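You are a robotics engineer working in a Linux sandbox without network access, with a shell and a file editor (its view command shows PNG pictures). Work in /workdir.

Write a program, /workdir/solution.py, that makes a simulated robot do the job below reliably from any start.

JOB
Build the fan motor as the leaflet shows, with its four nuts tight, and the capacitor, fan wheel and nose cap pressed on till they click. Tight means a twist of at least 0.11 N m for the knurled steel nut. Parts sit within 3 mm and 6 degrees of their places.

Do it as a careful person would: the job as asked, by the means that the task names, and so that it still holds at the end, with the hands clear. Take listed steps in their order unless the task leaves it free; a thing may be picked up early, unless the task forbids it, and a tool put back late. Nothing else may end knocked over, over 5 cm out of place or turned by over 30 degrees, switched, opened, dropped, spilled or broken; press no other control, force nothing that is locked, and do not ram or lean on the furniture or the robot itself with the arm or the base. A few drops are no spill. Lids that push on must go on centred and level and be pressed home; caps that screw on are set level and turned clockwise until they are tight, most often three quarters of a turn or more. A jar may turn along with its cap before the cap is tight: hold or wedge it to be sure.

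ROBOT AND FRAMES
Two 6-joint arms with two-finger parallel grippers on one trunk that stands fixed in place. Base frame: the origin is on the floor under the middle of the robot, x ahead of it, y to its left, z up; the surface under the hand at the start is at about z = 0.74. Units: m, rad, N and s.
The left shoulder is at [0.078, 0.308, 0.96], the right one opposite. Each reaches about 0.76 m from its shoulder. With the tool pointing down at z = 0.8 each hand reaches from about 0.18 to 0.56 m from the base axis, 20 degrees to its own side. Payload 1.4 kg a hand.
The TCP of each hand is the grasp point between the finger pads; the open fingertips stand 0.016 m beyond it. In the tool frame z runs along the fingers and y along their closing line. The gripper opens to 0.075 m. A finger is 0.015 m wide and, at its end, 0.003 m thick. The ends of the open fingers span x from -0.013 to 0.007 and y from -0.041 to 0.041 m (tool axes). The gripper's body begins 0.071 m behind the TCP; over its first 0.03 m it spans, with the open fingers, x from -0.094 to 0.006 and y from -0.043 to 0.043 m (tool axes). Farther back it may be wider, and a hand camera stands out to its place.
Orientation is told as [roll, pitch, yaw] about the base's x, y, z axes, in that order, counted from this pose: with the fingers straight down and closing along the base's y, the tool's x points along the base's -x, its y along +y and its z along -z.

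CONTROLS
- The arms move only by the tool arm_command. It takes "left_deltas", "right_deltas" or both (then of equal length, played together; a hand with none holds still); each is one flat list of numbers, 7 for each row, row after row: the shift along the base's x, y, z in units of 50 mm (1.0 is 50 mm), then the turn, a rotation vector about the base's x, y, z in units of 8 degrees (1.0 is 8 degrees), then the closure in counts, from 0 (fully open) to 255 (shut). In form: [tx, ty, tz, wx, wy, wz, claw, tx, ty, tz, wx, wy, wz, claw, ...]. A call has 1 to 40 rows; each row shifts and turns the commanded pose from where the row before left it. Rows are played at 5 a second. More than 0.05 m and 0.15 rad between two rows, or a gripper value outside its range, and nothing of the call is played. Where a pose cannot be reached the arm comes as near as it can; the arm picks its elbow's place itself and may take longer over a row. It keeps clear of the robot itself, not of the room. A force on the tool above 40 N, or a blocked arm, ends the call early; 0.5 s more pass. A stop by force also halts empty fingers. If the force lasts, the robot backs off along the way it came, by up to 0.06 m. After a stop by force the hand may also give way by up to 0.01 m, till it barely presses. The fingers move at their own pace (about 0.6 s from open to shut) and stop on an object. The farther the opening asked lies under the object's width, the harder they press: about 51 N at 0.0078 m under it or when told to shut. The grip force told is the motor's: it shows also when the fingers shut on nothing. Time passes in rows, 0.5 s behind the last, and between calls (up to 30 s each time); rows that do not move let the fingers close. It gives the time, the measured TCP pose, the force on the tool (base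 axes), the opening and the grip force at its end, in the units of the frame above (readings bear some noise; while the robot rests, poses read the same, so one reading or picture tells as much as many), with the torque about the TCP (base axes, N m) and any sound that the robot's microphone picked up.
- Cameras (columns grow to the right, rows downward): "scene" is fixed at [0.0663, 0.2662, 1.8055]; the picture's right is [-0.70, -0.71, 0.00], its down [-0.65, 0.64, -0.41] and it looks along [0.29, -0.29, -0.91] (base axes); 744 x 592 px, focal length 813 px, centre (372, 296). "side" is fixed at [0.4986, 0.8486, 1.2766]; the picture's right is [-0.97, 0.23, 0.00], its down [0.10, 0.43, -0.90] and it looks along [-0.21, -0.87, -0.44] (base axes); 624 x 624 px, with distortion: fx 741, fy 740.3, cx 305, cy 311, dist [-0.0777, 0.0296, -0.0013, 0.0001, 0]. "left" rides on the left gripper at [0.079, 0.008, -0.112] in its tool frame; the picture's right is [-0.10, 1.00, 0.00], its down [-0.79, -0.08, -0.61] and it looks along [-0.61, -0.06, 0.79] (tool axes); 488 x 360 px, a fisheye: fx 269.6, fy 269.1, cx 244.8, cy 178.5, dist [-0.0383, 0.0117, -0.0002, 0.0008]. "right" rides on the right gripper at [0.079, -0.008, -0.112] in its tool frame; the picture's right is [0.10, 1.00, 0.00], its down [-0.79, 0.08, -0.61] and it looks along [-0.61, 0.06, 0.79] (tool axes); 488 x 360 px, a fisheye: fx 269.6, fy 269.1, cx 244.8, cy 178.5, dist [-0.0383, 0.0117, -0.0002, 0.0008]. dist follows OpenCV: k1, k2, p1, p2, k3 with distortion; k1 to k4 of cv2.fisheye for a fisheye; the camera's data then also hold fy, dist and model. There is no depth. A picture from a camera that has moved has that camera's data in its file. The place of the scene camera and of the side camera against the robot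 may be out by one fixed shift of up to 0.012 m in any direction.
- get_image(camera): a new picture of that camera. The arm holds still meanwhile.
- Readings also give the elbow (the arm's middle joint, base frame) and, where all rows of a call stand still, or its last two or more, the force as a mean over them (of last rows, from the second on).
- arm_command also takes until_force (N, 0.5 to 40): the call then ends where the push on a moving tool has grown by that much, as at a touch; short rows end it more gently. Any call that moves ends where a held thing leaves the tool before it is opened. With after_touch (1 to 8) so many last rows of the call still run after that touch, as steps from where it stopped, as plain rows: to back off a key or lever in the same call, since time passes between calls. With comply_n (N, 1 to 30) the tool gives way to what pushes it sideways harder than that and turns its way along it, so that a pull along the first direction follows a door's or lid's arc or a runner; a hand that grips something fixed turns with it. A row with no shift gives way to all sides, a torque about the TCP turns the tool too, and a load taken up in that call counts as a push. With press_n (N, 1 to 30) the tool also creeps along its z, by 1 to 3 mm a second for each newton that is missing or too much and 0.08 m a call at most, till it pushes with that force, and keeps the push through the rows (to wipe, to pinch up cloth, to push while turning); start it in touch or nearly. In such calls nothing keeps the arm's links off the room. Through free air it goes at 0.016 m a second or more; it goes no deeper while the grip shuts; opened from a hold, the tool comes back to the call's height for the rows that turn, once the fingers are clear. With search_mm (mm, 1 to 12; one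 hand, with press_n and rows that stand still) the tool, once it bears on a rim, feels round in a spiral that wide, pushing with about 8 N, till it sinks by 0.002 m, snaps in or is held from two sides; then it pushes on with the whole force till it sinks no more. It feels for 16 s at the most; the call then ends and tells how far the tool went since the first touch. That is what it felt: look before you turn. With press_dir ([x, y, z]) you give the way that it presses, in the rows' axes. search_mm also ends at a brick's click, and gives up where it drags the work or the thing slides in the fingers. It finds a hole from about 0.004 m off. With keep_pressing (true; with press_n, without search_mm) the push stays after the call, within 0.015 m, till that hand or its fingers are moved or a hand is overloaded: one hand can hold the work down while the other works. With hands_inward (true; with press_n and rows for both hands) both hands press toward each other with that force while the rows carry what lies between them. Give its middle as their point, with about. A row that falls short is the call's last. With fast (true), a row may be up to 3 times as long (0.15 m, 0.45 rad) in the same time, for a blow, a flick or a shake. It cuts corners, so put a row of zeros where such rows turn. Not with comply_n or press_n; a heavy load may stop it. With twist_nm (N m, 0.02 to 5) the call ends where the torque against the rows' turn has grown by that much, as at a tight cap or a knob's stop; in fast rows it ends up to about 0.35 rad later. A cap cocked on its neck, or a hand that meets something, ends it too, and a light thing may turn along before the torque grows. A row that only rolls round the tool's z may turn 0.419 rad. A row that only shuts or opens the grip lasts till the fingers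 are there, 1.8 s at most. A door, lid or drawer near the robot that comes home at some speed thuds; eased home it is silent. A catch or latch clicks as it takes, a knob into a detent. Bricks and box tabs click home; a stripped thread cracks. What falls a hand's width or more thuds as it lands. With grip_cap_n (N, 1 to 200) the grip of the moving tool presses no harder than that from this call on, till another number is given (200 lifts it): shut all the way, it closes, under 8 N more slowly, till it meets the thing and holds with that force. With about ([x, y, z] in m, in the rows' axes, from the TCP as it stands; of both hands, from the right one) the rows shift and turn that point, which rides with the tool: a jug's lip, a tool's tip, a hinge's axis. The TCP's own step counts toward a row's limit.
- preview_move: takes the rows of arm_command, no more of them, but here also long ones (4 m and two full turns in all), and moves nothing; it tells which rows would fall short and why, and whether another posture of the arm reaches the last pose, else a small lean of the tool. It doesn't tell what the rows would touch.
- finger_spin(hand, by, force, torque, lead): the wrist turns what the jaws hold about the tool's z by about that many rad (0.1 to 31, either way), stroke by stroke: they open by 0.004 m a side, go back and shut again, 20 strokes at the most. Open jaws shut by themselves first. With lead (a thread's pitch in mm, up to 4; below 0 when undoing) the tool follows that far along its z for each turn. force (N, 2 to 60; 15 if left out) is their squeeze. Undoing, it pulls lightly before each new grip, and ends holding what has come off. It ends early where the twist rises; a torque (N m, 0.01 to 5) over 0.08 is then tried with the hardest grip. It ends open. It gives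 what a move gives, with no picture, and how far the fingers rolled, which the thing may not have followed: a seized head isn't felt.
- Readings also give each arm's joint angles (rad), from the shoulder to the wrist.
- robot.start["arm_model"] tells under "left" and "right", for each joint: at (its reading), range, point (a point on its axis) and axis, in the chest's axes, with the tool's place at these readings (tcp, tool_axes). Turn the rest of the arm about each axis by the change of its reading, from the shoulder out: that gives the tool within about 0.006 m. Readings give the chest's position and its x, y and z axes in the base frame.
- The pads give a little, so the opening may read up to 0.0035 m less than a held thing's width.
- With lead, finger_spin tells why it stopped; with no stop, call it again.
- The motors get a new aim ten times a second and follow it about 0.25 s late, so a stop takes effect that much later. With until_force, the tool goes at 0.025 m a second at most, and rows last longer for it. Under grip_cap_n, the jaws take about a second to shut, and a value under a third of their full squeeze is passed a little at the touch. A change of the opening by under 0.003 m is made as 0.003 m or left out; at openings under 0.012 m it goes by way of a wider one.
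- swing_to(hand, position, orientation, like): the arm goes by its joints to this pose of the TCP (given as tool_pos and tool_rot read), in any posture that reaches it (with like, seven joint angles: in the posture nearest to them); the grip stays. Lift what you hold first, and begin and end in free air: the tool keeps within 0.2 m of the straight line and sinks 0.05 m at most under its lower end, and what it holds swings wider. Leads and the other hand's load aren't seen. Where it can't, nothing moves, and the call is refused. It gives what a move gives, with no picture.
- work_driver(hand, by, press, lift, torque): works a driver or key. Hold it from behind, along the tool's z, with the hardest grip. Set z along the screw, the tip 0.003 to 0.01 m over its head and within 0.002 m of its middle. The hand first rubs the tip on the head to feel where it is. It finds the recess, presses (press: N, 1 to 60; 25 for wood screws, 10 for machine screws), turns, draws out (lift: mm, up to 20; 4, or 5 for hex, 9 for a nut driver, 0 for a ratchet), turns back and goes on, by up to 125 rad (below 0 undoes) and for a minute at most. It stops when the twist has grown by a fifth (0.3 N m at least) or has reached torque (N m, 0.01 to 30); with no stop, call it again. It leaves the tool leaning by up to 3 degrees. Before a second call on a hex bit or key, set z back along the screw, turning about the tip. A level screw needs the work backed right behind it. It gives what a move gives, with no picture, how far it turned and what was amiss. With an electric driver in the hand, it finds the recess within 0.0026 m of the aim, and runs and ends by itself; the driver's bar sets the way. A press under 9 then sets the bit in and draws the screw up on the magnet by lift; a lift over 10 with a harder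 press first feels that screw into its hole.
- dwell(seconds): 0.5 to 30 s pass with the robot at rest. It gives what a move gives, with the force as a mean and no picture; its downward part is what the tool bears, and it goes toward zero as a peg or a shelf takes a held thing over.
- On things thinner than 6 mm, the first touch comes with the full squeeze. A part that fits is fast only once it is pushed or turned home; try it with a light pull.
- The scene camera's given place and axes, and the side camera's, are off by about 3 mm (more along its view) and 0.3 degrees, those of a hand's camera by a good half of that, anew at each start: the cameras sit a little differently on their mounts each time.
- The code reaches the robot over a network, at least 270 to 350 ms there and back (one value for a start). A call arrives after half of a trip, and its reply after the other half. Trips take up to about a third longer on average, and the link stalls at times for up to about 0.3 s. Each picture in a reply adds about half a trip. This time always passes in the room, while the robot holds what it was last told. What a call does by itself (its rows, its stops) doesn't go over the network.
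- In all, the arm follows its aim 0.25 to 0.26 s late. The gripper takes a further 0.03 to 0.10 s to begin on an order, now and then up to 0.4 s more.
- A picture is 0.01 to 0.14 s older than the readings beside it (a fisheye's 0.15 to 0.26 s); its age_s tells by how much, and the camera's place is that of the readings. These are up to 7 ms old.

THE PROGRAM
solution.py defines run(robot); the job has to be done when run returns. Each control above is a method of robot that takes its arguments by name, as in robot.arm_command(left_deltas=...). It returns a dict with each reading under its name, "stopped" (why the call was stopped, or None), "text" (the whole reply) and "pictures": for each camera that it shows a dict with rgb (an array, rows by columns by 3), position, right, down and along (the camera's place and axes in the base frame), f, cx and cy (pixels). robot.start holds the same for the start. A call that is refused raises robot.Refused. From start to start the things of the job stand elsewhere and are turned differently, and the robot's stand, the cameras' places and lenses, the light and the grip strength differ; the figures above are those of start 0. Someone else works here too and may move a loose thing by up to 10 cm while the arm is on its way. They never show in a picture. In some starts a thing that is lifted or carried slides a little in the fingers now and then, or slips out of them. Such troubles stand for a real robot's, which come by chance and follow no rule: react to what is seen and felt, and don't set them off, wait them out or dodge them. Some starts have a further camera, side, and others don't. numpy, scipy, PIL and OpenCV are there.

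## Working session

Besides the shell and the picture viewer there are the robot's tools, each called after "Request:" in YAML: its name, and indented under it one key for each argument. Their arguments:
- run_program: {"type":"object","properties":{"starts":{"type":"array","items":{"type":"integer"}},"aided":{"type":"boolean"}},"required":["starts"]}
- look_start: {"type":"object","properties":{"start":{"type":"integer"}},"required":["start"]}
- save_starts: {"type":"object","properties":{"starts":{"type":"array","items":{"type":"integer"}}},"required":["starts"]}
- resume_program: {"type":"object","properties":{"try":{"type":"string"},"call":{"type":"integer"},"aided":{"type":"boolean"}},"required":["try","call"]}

Start 0 reads:
time: 0.0
left_tool_pos: [0.2826, 0.4244, 0.9671]
left_tool_rot: [0.005, 0.009, 0.004]
left_force: [-1.0, 0.9, 0.1]
left_moment: [0.03, 0.02, -0.03]
left_finger_gap: 0.0752
left_grip_force: 0.1
left_joint angles: [-0.433, 0.091, 0.0, 1.784, 1.272, 1.578, -0.429]
left_elbow: [0.1003, 0.3179, 1.2232]
right_tool_pos: [0.3156, -0.2383, 0.9706]
right_tool_rot: [0.005, -0.003, 0.005]
right_force: [-1.6, -0.3, 0.6]
right_moment: [0.01, 0.0, -0.01]
right_finger_gap: 0.0752
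right_grip_force: 0.0
right_joint angles: [0.202, 0.124, 0.0, 1.731, 1.283, 1.566, 0.197]
right_elbow: [0.112, -0.2891, 1.2221]
chest position: [0.0, 0.0001, 0.9602]
chest axes: [[1.0, 0.0, 0.0], [0.0, 1.0, 0.0], [0.0, 0.0, 1.0]]
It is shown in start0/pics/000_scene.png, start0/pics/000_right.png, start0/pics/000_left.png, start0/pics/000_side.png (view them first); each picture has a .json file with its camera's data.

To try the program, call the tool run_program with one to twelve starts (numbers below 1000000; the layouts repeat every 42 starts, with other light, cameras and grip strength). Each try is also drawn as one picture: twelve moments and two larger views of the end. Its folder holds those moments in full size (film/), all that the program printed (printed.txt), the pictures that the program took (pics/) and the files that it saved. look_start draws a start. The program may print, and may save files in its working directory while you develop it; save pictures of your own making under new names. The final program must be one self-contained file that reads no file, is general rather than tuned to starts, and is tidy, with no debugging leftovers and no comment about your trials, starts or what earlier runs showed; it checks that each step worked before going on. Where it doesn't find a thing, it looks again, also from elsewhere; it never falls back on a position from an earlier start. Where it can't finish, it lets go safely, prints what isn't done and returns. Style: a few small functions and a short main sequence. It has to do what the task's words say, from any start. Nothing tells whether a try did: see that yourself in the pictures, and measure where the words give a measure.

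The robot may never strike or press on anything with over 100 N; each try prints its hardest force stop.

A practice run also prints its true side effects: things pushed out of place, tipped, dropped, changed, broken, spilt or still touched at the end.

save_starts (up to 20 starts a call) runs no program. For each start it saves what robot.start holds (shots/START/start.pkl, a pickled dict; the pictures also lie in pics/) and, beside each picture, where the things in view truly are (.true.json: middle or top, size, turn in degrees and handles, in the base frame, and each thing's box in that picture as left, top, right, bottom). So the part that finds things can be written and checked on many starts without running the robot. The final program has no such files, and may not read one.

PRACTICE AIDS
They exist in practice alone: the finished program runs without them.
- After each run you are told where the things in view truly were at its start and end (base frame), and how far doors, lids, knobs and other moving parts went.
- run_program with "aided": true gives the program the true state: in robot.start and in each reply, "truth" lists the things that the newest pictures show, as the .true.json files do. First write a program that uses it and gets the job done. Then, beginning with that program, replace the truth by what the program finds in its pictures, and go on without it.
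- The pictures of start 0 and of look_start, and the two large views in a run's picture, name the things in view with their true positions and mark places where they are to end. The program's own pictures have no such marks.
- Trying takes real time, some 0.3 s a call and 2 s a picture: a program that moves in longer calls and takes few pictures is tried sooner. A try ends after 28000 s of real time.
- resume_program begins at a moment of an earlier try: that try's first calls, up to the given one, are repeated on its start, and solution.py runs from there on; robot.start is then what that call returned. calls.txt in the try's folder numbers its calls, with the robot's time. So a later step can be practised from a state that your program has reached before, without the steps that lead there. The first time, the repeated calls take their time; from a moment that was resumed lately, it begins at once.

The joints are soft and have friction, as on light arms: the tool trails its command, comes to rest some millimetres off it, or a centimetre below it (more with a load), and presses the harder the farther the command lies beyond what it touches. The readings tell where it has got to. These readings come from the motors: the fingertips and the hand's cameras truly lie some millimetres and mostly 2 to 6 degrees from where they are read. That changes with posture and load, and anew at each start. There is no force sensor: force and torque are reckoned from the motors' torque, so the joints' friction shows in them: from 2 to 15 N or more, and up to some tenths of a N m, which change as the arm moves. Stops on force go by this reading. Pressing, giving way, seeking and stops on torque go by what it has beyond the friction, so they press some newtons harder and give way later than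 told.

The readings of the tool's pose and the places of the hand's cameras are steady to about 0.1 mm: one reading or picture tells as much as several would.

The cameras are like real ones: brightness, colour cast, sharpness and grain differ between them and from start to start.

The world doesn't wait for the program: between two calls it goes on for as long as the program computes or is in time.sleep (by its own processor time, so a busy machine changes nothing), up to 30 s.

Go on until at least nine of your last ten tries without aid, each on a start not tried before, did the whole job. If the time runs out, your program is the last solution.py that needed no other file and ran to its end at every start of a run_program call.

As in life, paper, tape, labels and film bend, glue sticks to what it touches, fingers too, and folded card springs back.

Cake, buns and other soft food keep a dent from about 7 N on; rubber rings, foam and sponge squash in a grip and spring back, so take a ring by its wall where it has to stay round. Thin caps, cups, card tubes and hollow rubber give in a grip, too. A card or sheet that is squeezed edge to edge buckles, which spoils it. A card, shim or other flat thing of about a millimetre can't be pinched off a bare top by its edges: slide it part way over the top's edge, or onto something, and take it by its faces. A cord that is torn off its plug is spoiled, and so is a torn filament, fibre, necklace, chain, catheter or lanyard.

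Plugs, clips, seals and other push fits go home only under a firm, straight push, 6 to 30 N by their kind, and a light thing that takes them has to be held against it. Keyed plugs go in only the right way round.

```bash
cd /workdir; ls -laR . | head -50; cat start0/pics/*.json; nproc; free -g
```

```text
.:
total 16
drwxr-xr-x  4 agent agent 4096 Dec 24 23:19 .
drwxr-xr-x 22 root  root  4096 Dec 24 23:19 ..
drwxr-xr-x  2 agent agent 4096 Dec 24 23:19 pics
drwxr-xr-x  3 agent agent 4096 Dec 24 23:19 start0

./pics:
total 8
drwxr-xr-x 2 agent agent 4096 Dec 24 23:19 .
drwxr-xr-x 4 agent agent 4096 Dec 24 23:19 ..

./start0:
total 12
drwxr-xr-x 3 agent agent 4096 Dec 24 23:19 .
drwxr-xr-x 4 agent agent 4096 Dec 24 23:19 ..
drwxr-xr-x 2 agent agent 4096 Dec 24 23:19 pics

./start0/pics:
total 1788
drwxr-xr-x 2 agent agent   4096 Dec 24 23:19 .
drwxr-xr-x 3 agent agent   4096 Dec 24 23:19 ..
-rw-r--r-- 1 agent agent    274 Jan  1  1970 000_left.json
-rw-r--r-- 1 agent agent 266472 Jan  1  1970 000_left.png
-rw-r--r-- 1 agent agent    274 Jan  1  1970 000_right.json
-rw-r--r-- 1 agent agent 303732 Jan  1  1970 000_right.png
-rw-r--r-- 1 agent agent    195 Jan  1  1970 000_scene.json
-rw-r--r-- 1 agent agent 695248 Jan  1  1970 000_scene.png
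-rw-r--r-- 1 agent agent    277 Jan  1  1970 000_side.json
-rw-r--r-- 1 agent agent 532030 Jan  1  1970 000_side.png
{"position": [0.204, 0.4314, 1.0796], "right": [0.0957, 0.9954, 0.0033], "down": [0.7907, -0.0781, 0.6072], "along": [0.6047, -0.0555, -0.7945], "f": 269.6, "cx": 244.8, "cy": 178.5, "fy": 269.1, "dist": [-0.0383, 0.0117, -0.0002, 0.0008], "model": "fisheye", "age_s": 0.23}{"position": [0.237, -0.2474, 1.0836], "right": [-0.1014, 0.9948, 0.0043], "down": [0.7831, 0.0772, 0.617], "along": [0.6135, 0.0659, -0.7869], "f": 269.6, "cx": 244.8, "cy": 178.5, "fy": 269.1, "dist": [-0.0383, 0.0117, -0.0002, 0.0008], "model": "fisheye", "age_s": 0.219}{"position": [0.0663, 0.2662, 1.8055], "right": [-0.7047, -0.7095, 0.0], "down": [-0.6485, 0.644, -0.4059], "along": [0.288, -0.286, -0.9139], "f": 813.3, "cx": 372.0, "cy": 296.0, "age_s": 0.06}{"position": [0.4986, 0.8486, 1.2766], "right": [-0.9726, 0.2324, 0.0], "down": [0.1031, 0.4314, -0.8962], "along": [-0.2083, -0.8717, -0.4436], "f": 741.0, "cx": 305.0, "cy": 311.0, "fy": 740.3, "dist": [-0.0777, 0.0296, -0.0013, 0.0001, 0], "model": "radial", "age_s": 0.111}2
               total        used        free      shared  buff/cache   available
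Mem:               3           0           3           0           0           3
Swap:              0           0           0
```

View /workdir/start0/pics/000_scene.png

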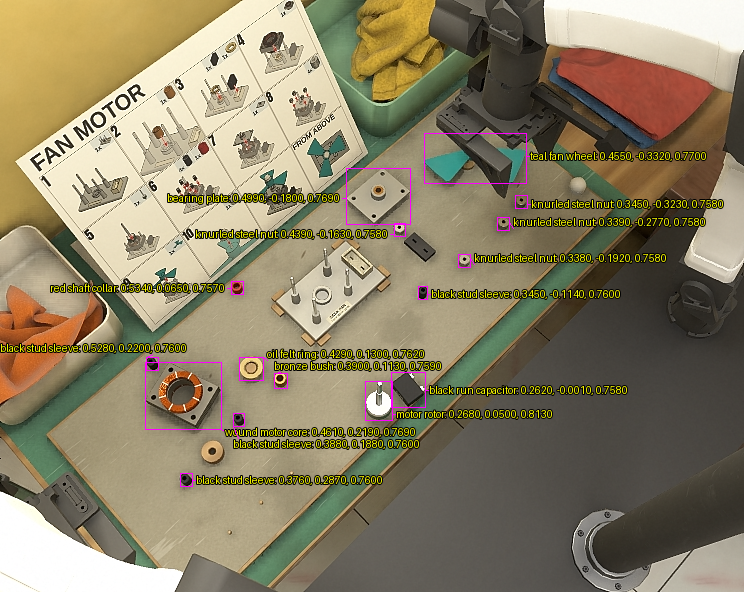

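View /workdir/start0/pics/000_right.png

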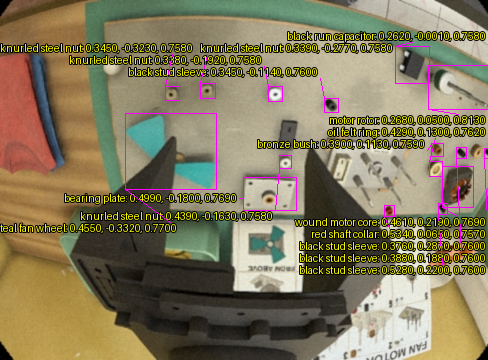

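View /workdir/start0/pics/000_left.png

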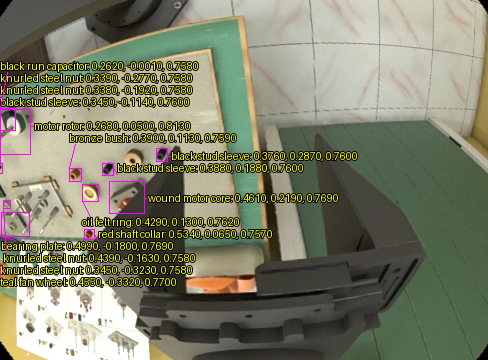

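View /workdir/start0/pics/000_side.png

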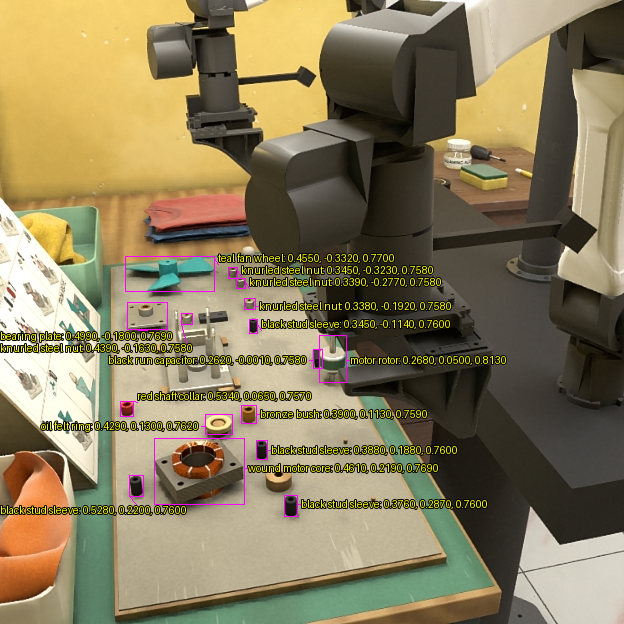

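Request:
save_starts:
  starts: [0,1,2,3,4,5,6,7,8,9,10,11,12,13,14,15,16,17,18,19]

```text
shots/0: start.pkl, pics/000_scene.true.json, pics/000_right.true.json, pics/000_left.true.json, pics/000_side.true.json
shots/1: start.pkl, pics/000_scene.true.json, pics/000_right.true.json, pics/000_left.true.json, pics/000_side.true.json
shots/2: start.pkl, pics/000_scene.true.json, pics/000_right.true.json, pics/000_left.true.json, pics/000_side.true.json
shots/3: start.pkl, pics/000_scene.true.json, pics/000_right.true.json, pics/000_left.true.json, pics/000_side.true.json
shots/4: start.pkl, pics/000_scene.true.json, pics/000_right.true.json, pics/000_left.true.json, pics/000_side.true.json
shots/5: start.pkl, pics/000_scene.true.json, pics/000_right.true.json, pics/000_left.true.json, pics/000_side.true.json
shots/6: start.pkl, pics/000_scene.true.json, pics/000_right.true.json, pics/000_left.true.json, pics/000_side.true.json
shots/7: start.pkl, pics/000_scene.true.json, pics/000_right.true.json, pics/000_left.true.json, pics/000_side.true.json
shots/8: start.pkl, pics/000_scene.true.json, pics/000_right.true.json, pics/000_left.true.json, pics/000_side.true.json
shots/9: start.pkl, pics/000_scene.true.json, pics/000_right.true.json, pics/000_left.true.json, pics/000_side.true.json
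shots/10: start.pkl, pics/000_scene.true.json, pics/000_right.true.json, pics/000_left.true.json, pics/000_side.true.json
shots/11: start.pkl, pics/000_scene.true.json, pics/000_right.true.json, pics/000_left.true.json, pics/000_side.true.json
shots/12: start.pkl, pics/000_scene.true.json, pics/000_right.true.json, pics/000_left.true.json, pics/000_side.true.json
shots/13: start.pkl, pics/000_scene.true.json, pics/000_right.true.json, pics/000_left.true.json, pics/000_side.true.json
shots/14: start.pkl, pics/000_scene.true.json, pics/000_right.true.json, pics/000_left.true.json, pics/000_side.true.json
shots/15: start.pkl, pics/000_scene.true.json, pics/000_right.true.json, pics/000_left.true.json, pics/000_side.true.json
shots/16: start.pkl, pics/000_scene.true.json, pics/000_right.true.json, pics/000_left.true.json, pics/000_side.true.json
shots/17: start.pkl, pics/000_scene.true.json, pics/000_right.true.json, pics/000_left.true.json, pics/000_side.true.json
shots/18: start.pkl, pics/000_scene.true.json, pics/000_right.true.json, pics/000_left.true.json, pics/000_side.true.json
shots/19: start.pkl, pics/000_scene.true.json, pics/000_right.true.json, pics/000_left.true.json, pics/000_side.true.json
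```

Request:
save_starts:
  starts: [20,21,22,23,24,25,26,27,28,29,30,31,32,33,34,35,36,37,38,39]

```text
shots/20: start.pkl, pics/000_scene.true.json, pics/000_right.true.json, pics/000_left.true.json, pics/000_side.true.json
shots/21: start.pkl, pics/000_scene.true.json, pics/000_right.true.json, pics/000_left.true.json, pics/000_side.true.json
shots/22: start.pkl, pics/000_scene.true.json, pics/000_right.true.json, pics/000_left.true.json, pics/000_side.true.json
shots/23: start.pkl, pics/000_scene.true.json, pics/000_right.true.json, pics/000_left.true.json, pics/000_side.true.json
shots/24: start.pkl, pics/000_scene.true.json, pics/000_right.true.json, pics/000_left.true.json, pics/000_side.true.json
shots/25: start.pkl, pics/000_scene.true.json, pics/000_right.true.json, pics/000_left.true.json, pics/000_side.true.json
shots/26: start.pkl, pics/000_scene.true.json, pics/000_right.true.json, pics/000_left.true.json, pics/000_side.true.json
shots/27: start.pkl, pics/000_scene.true.json, pics/000_right.true.json, pics/000_left.true.json, pics/000_side.true.json
shots/28: start.pkl, pics/000_scene.true.json, pics/000_right.true.json, pics/000_left.true.json, pics/000_side.true.json
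shots/29: start.pkl, pics/000_scene.true.json, pics/000_right.true.json, pics/000_left.true.json, pics/000_side.true.json
shots/30: start.pkl, pics/000_scene.true.json, pics/000_right.true.json, pics/000_left.true.json, pics/000_side.true.json
shots/31: start.pkl, pics/000_scene.true.json, pics/000_right.true.json, pics/000_left.true.json, pics/000_side.true.json
shots/32: start.pkl, pics/000_scene.true.json, pics/000_right.true.json, pics/000_left.true.json, pics/000_side.true.json
shots/33: start.pkl, pics/000_scene.true.json, pics/000_right.true.json, pics/000_left.true.json, pics/000_side.true.json
shots/34: start.pkl, pics/000_scene.true.json, pics/000_right.true.json, pics/000_left.true.json, pics/000_side.true.json
shots/35: start.pkl, pics/000_scene.true.json, pics/000_right.true.json, pics/000_left.true.json, pics/000_side.true.json
shots/36: start.pkl, pics/000_scene.true.json, pics/000_right.true.json, pics/000_left.true.json, pics/000_side.true.json
shots/37: start.pkl, pics/000_scene.true.json, pics/000_right.true.json, pics/000_left.true.json, pics/000_side.true.json
shots/38: start.pkl, pics/000_scene.true.json, pics/000_right.true.json, pics/000_left.true.json, pics/000_side.true.json
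shots/39: start.pkl, pics/000_scene.true.json, pics/000_right.true.json, pics/000_left.true.json, pics/000_side.true.json
```

```bash
cd /workdir; ls shots/0 shots/0/pics; cat shots/0/pics/000_scene.true.json; python3 -c "
import pickle
d=pickle.load(open('shots/0/start.pkl','rb'))
for k,v in d.items():
    if k!='pictures': print(k, v)
    else:
        for c,p in v.items(): print(c, {a:(b.shape if hasattr(b,'shape') and a=='rgb' else b) for a,b in p.items()})
"; python3 -c "import cv2, scipy, numpy, sys; print(cv2.__version__, scipy.__version__, numpy.__version__, sys.version)"; pip list 2>/dev/null; which gcc g++ cc
```

```text
shots/0:
pics
start.pkl

shots/0/pics:
000_left.json
000_left.png
000_left.true.json
000_right.json
000_right.png
000_right.true.json
000_scene.json
000_scene.png
000_scene.true.json
000_side.json
000_side.png
000_side.true.json
{"time_s": 0.0, "things": [{"name": "bronze bush", "centre": [0.39, 0.113, 0.759], "size": [0.016, 0.016, 0.016], "yaw": -14.0, "tilt": 0, "foot_top_z": [0.751, 0.767], "box": [274, 373, 287, 388]}, {"name": "oil felt ring", "centre": [0.429, 0.13, 0.762], "size": [0.031, 0.031, 0.006], "yaw": -90.0, "tilt": 0, "foot_top_z": [0.759, 0.765], "box": [239, 357, 263, 380]}, {"name": "wound motor core", "centre": [0.461, 0.219, 0.769], "size": [0.076, 0.058, 0.036], "yaw": -161.0, "tilt": 0, "foot_top_z": [0.751, 0.787], "box": [145, 362, 221, 429]}, {"name": "motor rotor", "centre": [0.268, 0.05, 0.813], "size": [0.034, 0.034, 0.124], "yaw": -2.0, "tilt": 0, "foot_top_z": [0.751, 0.875], "box": [365, 381, 392, 420]}, {"name": "red shaft collar", "centre": [0.534, 0.065, 0.757], "size": [0.015, 0.015, 0.013], "yaw": -142.0, "tilt": 0, "foot_top_z": [0.751, 0.764], "box": [231, 281, 243, 294]}, {"name": "black stud sleeve",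 "centre": [0.376, 0.287, 0.76], "size": [0.012, 0.012, 0.018], "yaw": 177.0, "tilt": 0, "foot_top_z": [0.751, 0.769], "box": [180, 473, 192, 486]}, {"name": "black stud sleeve", "centre": [0.388, 0.188, 0.76], "size": [0.012, 0.012, 0.018], "yaw": 121.0, "tilt": 0, "foot_top_z": [0.751, 0.769], "box": [233, 413, 244, 426]}, {"name": "black stud sleeve", "centre": [0.528, 0.22, 0.76], "size": [0.012, 0.012, 0.018], "yaw": -109.0, "tilt": 0, "foot_top_z": [0.751, 0.769], "box": [146, 357, 158, 370]}, {"name": "black stud sleeve", "centre": [0.345, -0.114, 0.76], "size": [0.012, 0.012, 0.018], "yaw": 4.0, "tilt": 0, "foot_top_z": [0.751, 0.769], "box": [418, 286, 427, 299]}, {"name": "bearing plate", "centre": [0.499, -0.18, 0.769], "size": [0.076, 0.058, 0.016], "yaw": -90.0, "tilt": 0, "foot_top_z": [0.761, 0.777], "box": [346, 168, 410, 224]}, {"name": "knurled steel nut", "centre": [0.439, -0.163, 0.758], "size": [0.015, 0.015, 0.014], "yaw": -180.0, "tilt": 0, "foot_top_z": [0.751, 0.765], "box": [394, 223, 405, 236]}, {"name": "knurled steel nut", "centre": [0.338, -0.192, 0.758], "size": [0.015, 0.015, 0.014], "yaw": -153.0, "tilt": 0, "foot_top_z": [0.751, 0.765], "box": [458, 254, 470, 267]}, {"name": "knurled steel nut", "centre": [0.339, -0.277, 0.758], "size": [0.015, 0.015, 0.014], "yaw": -167.0, "tilt": 0, "foot_top_z": [0.751, 0.765], "box": [497, 217, 509, 230]}, {"name": "knurled steel nut", "centre": [0.345, -0.323, 0.758], "size": [0.015, 0.015, 0.014], "yaw": 122.0, "tilt": 0, "foot_top_z": [0.751, 0.765], "box": [515, 195, 527, 208]}, {"name": "black run capacitor", "centre": [0.262, -0.001, 0.758], "size": [0.015, 0.037, 0.033], "yaw": -169.0, "tilt": 90, "foot_top_z": [0.751, 0.766], "box": [391, 372, 425, 407]}, {"name": "teal fan wheel", "centre":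 [0.455, -0.332, 0.77], "size": [0.135, 0.154, 0.026], "yaw": 81.0, "tilt": 5, "foot_top_z": [0.75, 0.79], "box": [424, 133, 526, 183]}]}stopped None
text time: 0.0
left_tool_pos: [0.2826, 0.4244, 0.9671]
left_tool_rot: [0.005, 0.009, 0.004]
left_force: [-1.0, 0.9, 0.1]
left_moment: [0.03, 0.02, -0.03]
left_finger_gap: 0.0752
left_grip_force: 0.1
left_joint angles: [-0.433, 0.091, 0.0, 1.784, 1.272, 1.578, -0.429]
left_elbow: [0.1003, 0.3179, 1.2232]
right_tool_pos: [0.3156, -0.2383, 0.9706]
right_tool_rot: [0.005, -0.003, 0.005]
right_force: [-1.6, -0.3, 0.6]
right_moment: [0.01, 0.0, -0.01]
right_finger_gap: 0.0752
right_grip_force: 0.0
right_joint angles: [0.202, 0.124, 0.0, 1.731, 1.283, 1.566, 0.197]
right_elbow: [0.112, -0.2891, 1.2221]
chest position: [0.0, 0.0001, 0.9602]
chest axes: [[1.0, 0.0, 0.0], [0.0, 1.0, 0.0], [0.0, 0.0, 1.0]]
time 0.0
left_tool_pos [0.2826, 0.4244, 0.9671]
left_tool_rot [0.005, 0.009, 0.004]
left_force [-1.0, 0.9, 0.1]
left_moment [0.03, 0.02, -0.03]
left_finger_gap 0.0752
left_grip_force 0.1
left_joint angles [-0.433, 0.091, 0.0, 1.784, 1.272, 1.578, -0.429]
left_elbow [0.1003, 0.3179, 1.2232]
right_tool_pos [0.3156, -0.2383, 0.9706]
right_tool_rot [0.005, -0.003, 0.005]
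right_force [-1.6, -0.3, 0.6]
right_moment [0.01, 0.0, -0.01]
right_finger_gap 0.0752
right_grip_force 0.0
right_joint angles [0.202, 0.124, 0.0, 1.731, 1.283, 1.566, 0.197]
right_elbow [0.112, -0.2891, 1.2221]
chest position [0.0, 0.0001, 0.9602]
chest axes [[1.0, 0.0, 0.0], [0.0, 1.0, 0.0], [0.0, 0.0, 1.0]]
scene {'position': array([0.0663, 0.2662, 1.8055]), 'right': array([-0.7047, -0.7095,  0.    ]), 'down': array([-0.6485,  0.644 , -0.4059]), 'along': array([ 0.288 , -0.286 , -0.9139]), 'f': 813.3, 'cx': 372.0, 'cy': 296.0, 'age_s': 0.06, 'rgb': (592, 744, 3)}
right {'position': array([ 0.237 , -0.2474,  1.0836]), 'right': array([-0.1014,  0.9948,  0.0043]), 'down': array([0.7831, 0.0772, 0.617 ]), 'along': array([ 0.6135,  0.0659, -0.7869]), 'f': 269.6, 'cx': 244.8, 'cy': 178.5, 'fy': 269.1, 'dist': array([-0.0383,  0.0117, -0.0002,  0.0008]), 'model': 'fisheye', 'age_s': 0.219, 'rgb': (360, 488, 3)}
left {'position': array([0.204 , 0.4314, 1.0796]), 'right': array([0.0957, 0.9954, 0.0033]), 'down': array([ 0.7907, -0.0781,  0.6072]), 'along': array([ 0.6047, -0.0555, -0.7945]), 'f': 269.6, 'cx': 244.8, 'cy': 178.5, 'fy': 269.1, 'dist': array([-0.0383,  0.0117, -0.0002,  0.0008]), 'model': 'fisheye', 'age_s': 0.23, 'rgb': (360, 488, 3)}
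side {'position': array([0.4986, 0.8486, 1.2766]), 'right': array([-0.9726,  0.2324,  0.    ]), 'down': array([ 0.1031,  0.4314, -0.8962]), 'along': array([-0.2083, -0.8717, -0.4436]), 'f': 741.0, 'cx': 305.0, 'cy': 311.0, 'fy': 740.3, 'dist': array([-0.0777,  0.0296, -0.0013,  0.0001,  0.    ]), 'model': 'radial', 'age_s': 0.111, 'rgb': (624, 624, 3)}
arm_model {'left': {'at': [-0.43232, 0.08988, 0.0, 1.78408, 1.27269, 1.57848, -0.42953], 'range': [[-2.58309, 3.01942], [-1.53589, 2.05949], [0.0, 0.0], [0.03491, 3.05433], [-1.53589, 1.53589], [0.03491, 3.10669], [-2.05949, 2.05949]], 'point': [[0.06, 0.3, -0.0409], [0.0782, 0.3084, 0.0], [0.0782, 0.3084, 0.0], [0.0997, 0.3183, 0.2629], [0.3283, 0.4238, 0.247], [0.3638, 0.4402, 0.1728], [0.3276, 0.4238, 0.1377]], 'axis': [[0.0, 0.0, -1.0], [-0.419, 0.908, 0.0], [0.0, 0.0, 0.0], [-0.419, 0.908, 0.0], [-0.419, 0.908, 0.0], [0.908, 0.419, -0.0052], [0.0079, -0.0048, 1.0]], 'slides': [False, False, False, False, False, False, False], 'tcp': [0.2826, 0.4243, 0.0071], 'tool_axes': [[-1.0, -0.0027, 0.0079], [-0.0027, 1.0, 0.0048], [-0.0079, 0.0048, -1.0]]}, 'right': {'at': [0.20176, 0.12392, 0.0, 1.73067, 1.28194, 1.56591, 0.19687], 'range': [[-2.58309, 3.01942], [-1.53589, 2.05949], [0.0, 0.0], [0.03491, 3.05433], [-1.53589, 1.53589], [0.03491, 3.10669], [-2.05949, 2.05949]], 'point': [[0.06, -0.3, -0.0409], [0.0796, -0.296, 0.0], [0.0796, -0.296, 0.0], [0.1116, -0.2894, 0.262], [0.3585, -0.239, 0.2509], [0.3975, -0.231, 0.1771], [0.359, -0.2387, 0.1416]], 'axis': [[0.0, 0.0, 1.0], [-0.2003, 0.9797, 0.0], [0.0, 0.0, 0.0], [-0.2003, 0.9797, 0.0], [-0.2003, 0.9797, 0.0], [-0.9797, -0.2003, -0.0049], [0.0038, 0.0058, -1.0]], 'slides': [False, False, False, False, False, False, False], 'tcp': [0.3155, -0.2382, 0.0105], 'tool_axes':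 [[-1.0, -0.0049, -0.0038], [-0.0049, 1.0, 0.0058], [0.0038, 0.0058, -1.0]]}}
4.12.0 1.16.1 2.3.5 3.13.15 (main, Aug  5 2026, 12:25:43) [GCC 15.3.0]which: no gcc in (/usr/local/sbin:/usr/local/bin:/usr/sbin:/usr/bin:/sbin:/bin)
which: no g++ in (/usr/local/sbin:/usr/local/bin:/usr/sbin:/usr/bin:/sbin:/bin)
which: no cc in (/usr/local/sbin:/usr/local/bin:/usr/sbin:/usr/bin:/sbin:/bin)
```

```bash
cd /workdir; mkdir -p v; cat > mont.py <<'E'
import sys, cv2, numpy as np
def mont(ims, cols, out=None):
    h=max(i.shape[0] for i in ims); w=max(i.shape[1] for i in ims)
    rows=(len(ims)+cols-1)//cols
    M=np.zeros((rows*h,cols*w,3),np.uint8)
    for k,i in enumerate(ims):
        if i.ndim==2: i=cv2.cvtColor(i,cv2.COLOR_GRAY2BGR)
        M[(k//cols)*h:(k//cols)*h+i.shape[0],(k%cols)*w:(k%cols)*w+i.shape[1]]=i
    if out: cv2.imwrite(out,M)
    return M
if __name__=='__main__':
    out=sys.argv[1]; cols=int(sys.argv[2]); s=float(sys.argv[3])
    ims=[]
    for f in sys.argv[4:]:
        i=cv2.imread(f); i=cv2.resize(i,None,fx=s,fy=s,interpolation=cv2.INTER_AREA if s<1 else cv2.INTER_CUBIC)
        cv2.putText(i,f[-24:],(3,12),0,0.4,(0,255,255),1)
        ims.append(i)
    mont(ims,cols,out)
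E
python3 mont.py v/a.png 3 0.8 shots/{1,2,3,4,5,6}/pics/000_scene.png; python3 mont.py v/b.png 1 2.2 shots/0/pics/000_scene.png
```

```text
(no output)
```

View /workdir/v/a.png

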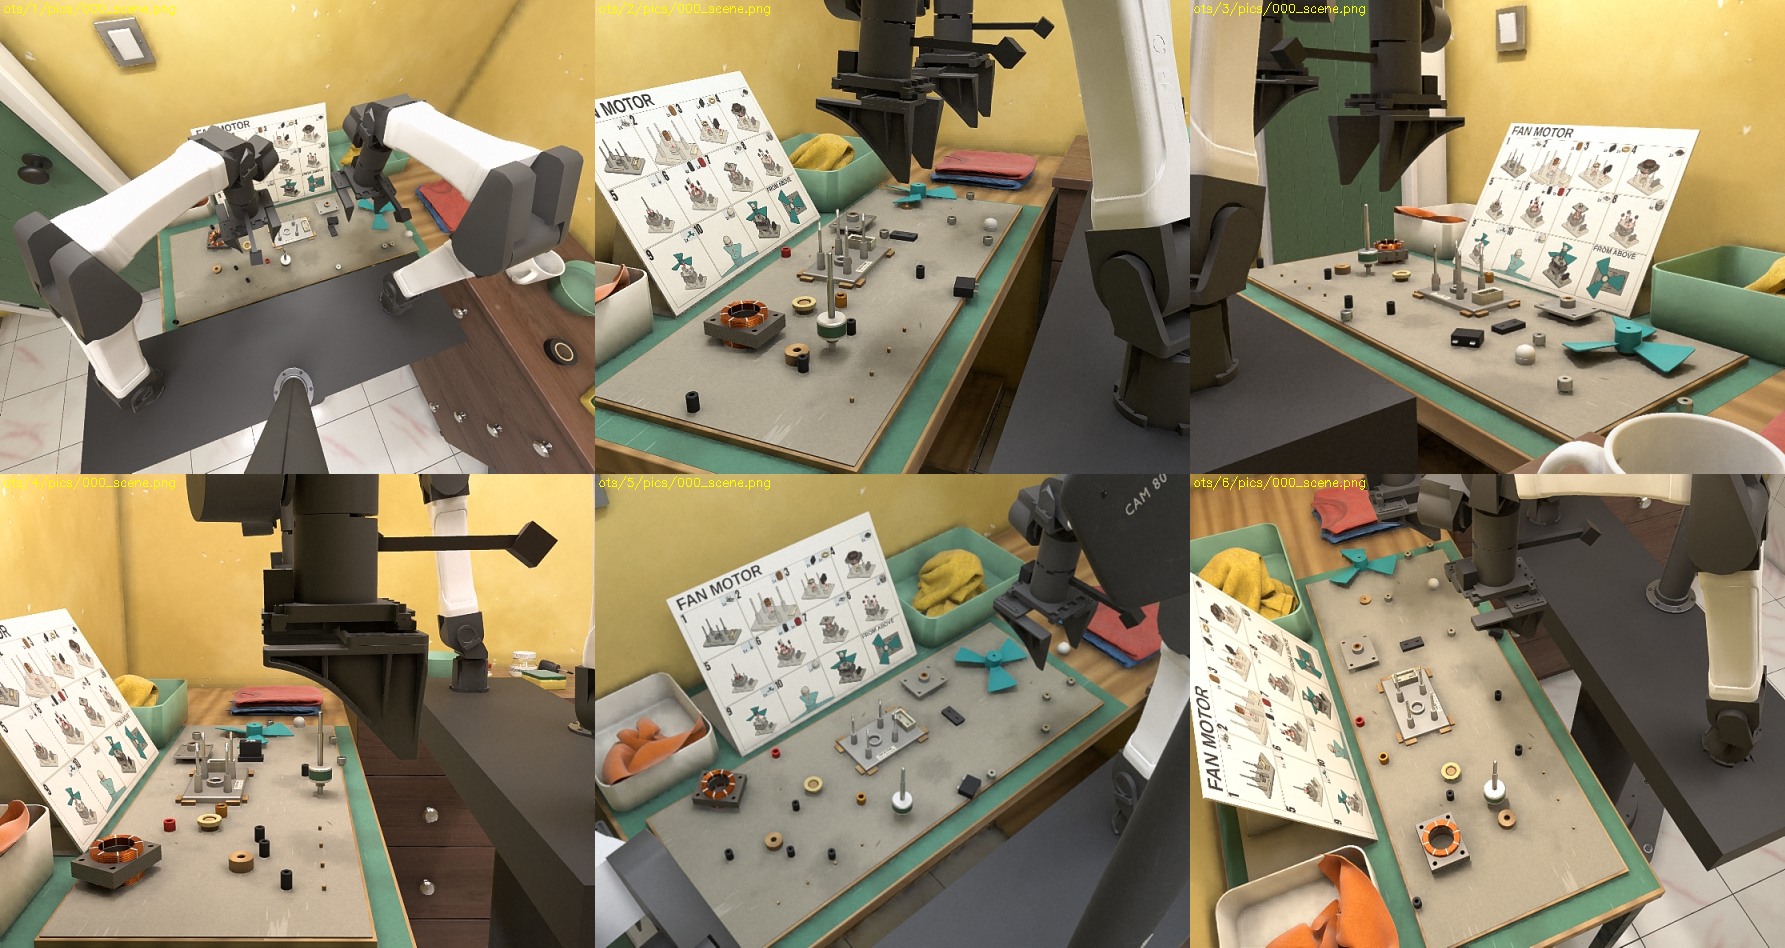

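View /workdir/v/b.png

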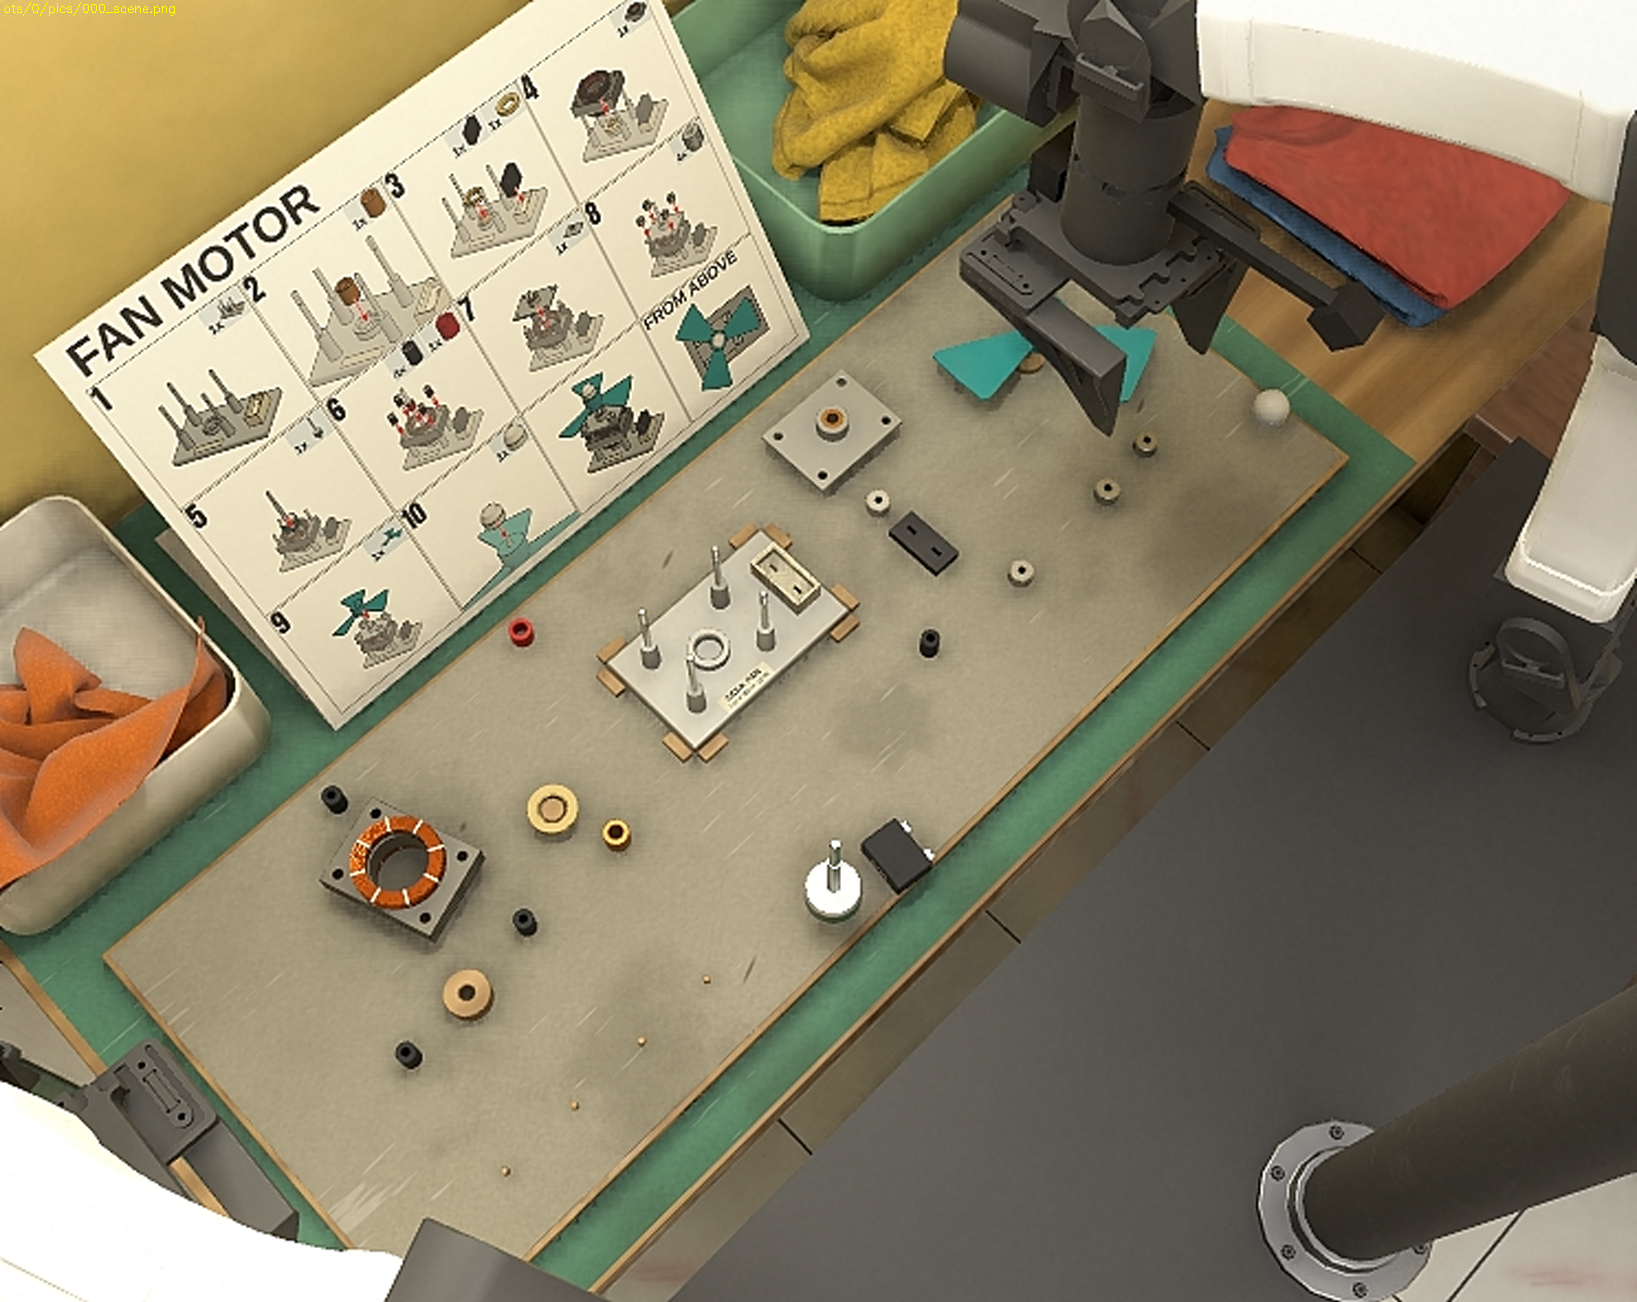

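Request:
save_starts:
  starts: [40,41,42,43,44,45,46,47,48,49,50,51,52,53,54,55,56,57,58,59]

```text
shots/40: start.pkl, pics/000_scene.true.json, pics/000_right.true.json, pics/000_left.true.json, pics/000_side.true.json
shots/41: start.pkl, pics/000_scene.true.json, pics/000_right.true.json, pics/000_left.true.json, pics/000_side.true.json
shots/42: start.pkl, pics/000_scene.true.json, pics/000_right.true.json, pics/000_left.true.json, pics/000_side.true.json
shots/43: start.pkl, pics/000_scene.true.json, pics/000_right.true.json, pics/000_left.true.json, pics/000_side.true.json
shots/44: start.pkl, pics/000_scene.true.json, pics/000_right.true.json, pics/000_left.true.json, pics/000_side.true.json
shots/45: start.pkl, pics/000_scene.true.json, pics/000_right.true.json, pics/000_left.true.json, pics/000_side.true.json
shots/46: start.pkl, pics/000_scene.true.json, pics/000_right.true.json, pics/000_left.true.json, pics/000_side.true.json
shots/47: start.pkl, pics/000_scene.true.json, pics/000_right.true.json, pics/000_left.true.json, pics/000_side.true.json
shots/48: start.pkl, pics/000_scene.true.json, pics/000_right.true.json, pics/000_left.true.json, pics/000_side.true.json
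shots/49: start.pkl, pics/000_scene.true.json, pics/000_right.true.json, pics/000_left.true.json, pics/000_side.true.json
shots/50: start.pkl, pics/000_scene.true.json, pics/000_right.true.json, pics/000_left.true.json, pics/000_side.true.json
shots/51: start.pkl, pics/000_scene.true.json, pics/000_right.true.json, pics/000_left.true.json, pics/000_side.true.json
shots/52: start.pkl, pics/000_scene.true.json, pics/000_right.true.json, pics/000_left.true.json, pics/000_side.true.json
shots/53: start.pkl, pics/000_scene.true.json, pics/000_right.true.json, pics/000_left.true.json, pics/000_side.true.json
shots/54: start.pkl, pics/000_scene.true.json, pics/000_right.true.json, pics/000_left.true.json, pics/000_side.true.json
shots/55: start.pkl, pics/000_scene.true.json, pics/000_right.true.json, pics/000_left.true.json, pics/000_side.true.json
shots/56: start.pkl, pics/000_scene.true.json, pics/000_right.true.json, pics/000_left.true.json, pics/000_side.true.json
shots/57: start.pkl, pics/000_scene.true.json, pics/000_right.true.json, pics/000_left.true.json, pics/000_side.true.json
shots/58: start.pkl, pics/000_scene.true.json, pics/000_right.true.json, pics/000_left.true.json, pics/000_side.true.json
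shots/59: start.pkl, pics/000_scene.true.json, pics/000_right.true.json, pics/000_left.true.json, pics/000_side.true.json
```

```bash
cd /workdir; cat > truth.py <<'E'
import json,glob,pickle,numpy as np
def truth(s):
    out=[]
    for f in sorted(glob.glob(f'/workdir/shots/{s}/pics/*.true.json')):
        for t in json.load(open(f))['things']:
            if not any(o['name']==t['name'] and o.get('centre')==t.get('centre') for o in out): out.append(t)
    return out
def start(s): return pickle.load(open(f'/workdir/shots/{s}/start.pkl','rb'))
E
python3 -c "
from truth import *
import collections
D=collections.defaultdict(list)
for s in range(42):
    for t in truth(s): D[t['name']].append((s,t))
for n,l in D.items():
    print('==',n,len(l), set(k for s,t in l for k in t))
    c=np.array([t['centre'] for s,t in l]); print('  min',c.min(0),'max',c.max(0))
    print('  sizes',collections.Counter(tuple(t['size']) for s,t in l).most_common(5))
    print('  tilt',collections.Counter(t['tilt'] for s,t in l))
    print('  z',collections.Counter(tuple(t['foot_top_z']) for s,t in l).most_common(6))
"
```

```text
== bronze bush 42 {'tilt', 'box', 'name', 'size', 'yaw', 'centre', 'foot_top_z'}
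  min [ 0.298 -0.185  0.759] max [0.642 0.158 0.759]
  sizes [((0.016, 0.016, 0.016), 42)]
  tilt Counter({0: 42})
  z [((0.751, 0.767), 42)]
== oil felt ring 42 {'tilt', 'box', 'name', 'size', 'yaw', 'centre', 'foot_top_z'}
  min [ 0.379 -0.02   0.762] max [0.529 0.13  0.762]
  sizes [((0.031, 0.031, 0.006), 42)]
  tilt Counter({0: 42})
  z [((0.759, 0.765), 42)]
== wound motor core 42 {'tilt', 'box', 'name', 'size', 'yaw', 'centre', 'foot_top_z'}
  min [ 0.286 -0.117  0.769] max [0.625 0.264 0.769]
  sizes [((0.076, 0.058, 0.036), 42)]
  tilt Counter({0: 42})
  z [((0.751, 0.787), 42)]
== motor rotor 42 {'tilt', 'box', 'name', 'size', 'yaw', 'centre', 'foot_top_z'}
  min [ 0.227 -0.112  0.768] max [0.515 0.268 0.813]
  sizes [((0.034, 0.034, 0.124), 42)]
  tilt Counter({0: 41, 90: 1})
  z [((0.751, 0.875), 41), ((0.744, 0.791), 1)]
== red shaft collar 42 {'tilt', 'box', 'name', 'size', 'yaw', 'centre', 'foot_top_z'}
  min [ 0.307 -0.134  0.757] max [0.637 0.106 0.757]
  sizes [((0.015, 0.015, 0.013), 42)]
  tilt Counter({0: 42})
  z [((0.751, 0.764), 42)]
== black stud sleeve 168 {'tilt', 'box', 'name', 'size', 'yaw', 'centre', 'foot_top_z'}
  min [ 0.205 -0.216  0.749] max [0.636 0.374 0.76 ]
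  sizes [((0.012, 0.012, 0.018), 168)]
  tilt Counter({0: 168})
  z [((0.751, 0.769), 167), ((0.74, 0.758), 1)]
== bearing plate 42 {'tilt', 'box', 'name', 'size', 'yaw', 'centre', 'foot_top_z'}
  min [ 0.449 -0.33   0.769] max [ 0.599 -0.18   0.769]
  sizes [((0.076, 0.058, 0.016), 42)]
  tilt Counter({0: 42})
  z [((0.761, 0.777), 42)]
== knurled steel nut 168 {'tilt', 'box', 'name', 'size', 'yaw', 'centre', 'foot_top_z'}
  min [ 0.166 -0.582  0.747] max [0.587 0.052 0.758]
  sizes [((0.015, 0.015, 0.014), 168)]
  tilt Counter({0: 153, 90: 10, 180: 5})
  z [((0.751, 0.765), 133), ((0.74, 0.754), 25), ((0.737, 0.757), 10)]
== black run capacitor 42 {'tilt', 'box', 'name', 'size', 'yaw', 'centre', 'foot_top_z'}
  min [ 0.183 -0.324  0.751] max [0.537 0.105 0.77 ]
  sizes [((0.015, 0.037, 0.033), 42)]
  tilt Counter({90: 26, 0: 10, 113: 2, 116: 1, 127: 1, 64: 1, 119: 1})
  z [((0.751, 0.766), 26), ((0.753, 0.786), 9), ((0.74, 0.772), 2), ((0.74, 0.768), 1), ((0.737, 0.765), 1), ((0.74, 0.769), 1)]
== teal fan wheel 42 {'tilt', 'box', 'name', 'size', 'yaw', 'centre', 'foot_top_z'}
  min [ 0.374 -0.557  0.762] max [ 0.581 -0.327  0.77 ]
  sizes [((0.135, 0.154, 0.026), 42)]
  tilt Counter({0: 24, 4: 7, 5: 5, 3: 2, 2: 1, 9: 1, 8: 1, 7: 1})
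  z [((0.757, 0.783), 18), ((0.751, 0.777), 6), ((0.748, 0.783), 3), ((0.746, 0.79), 2), ((0.75, 0.79), 1), ((0.747, 0.785), 1)]
```

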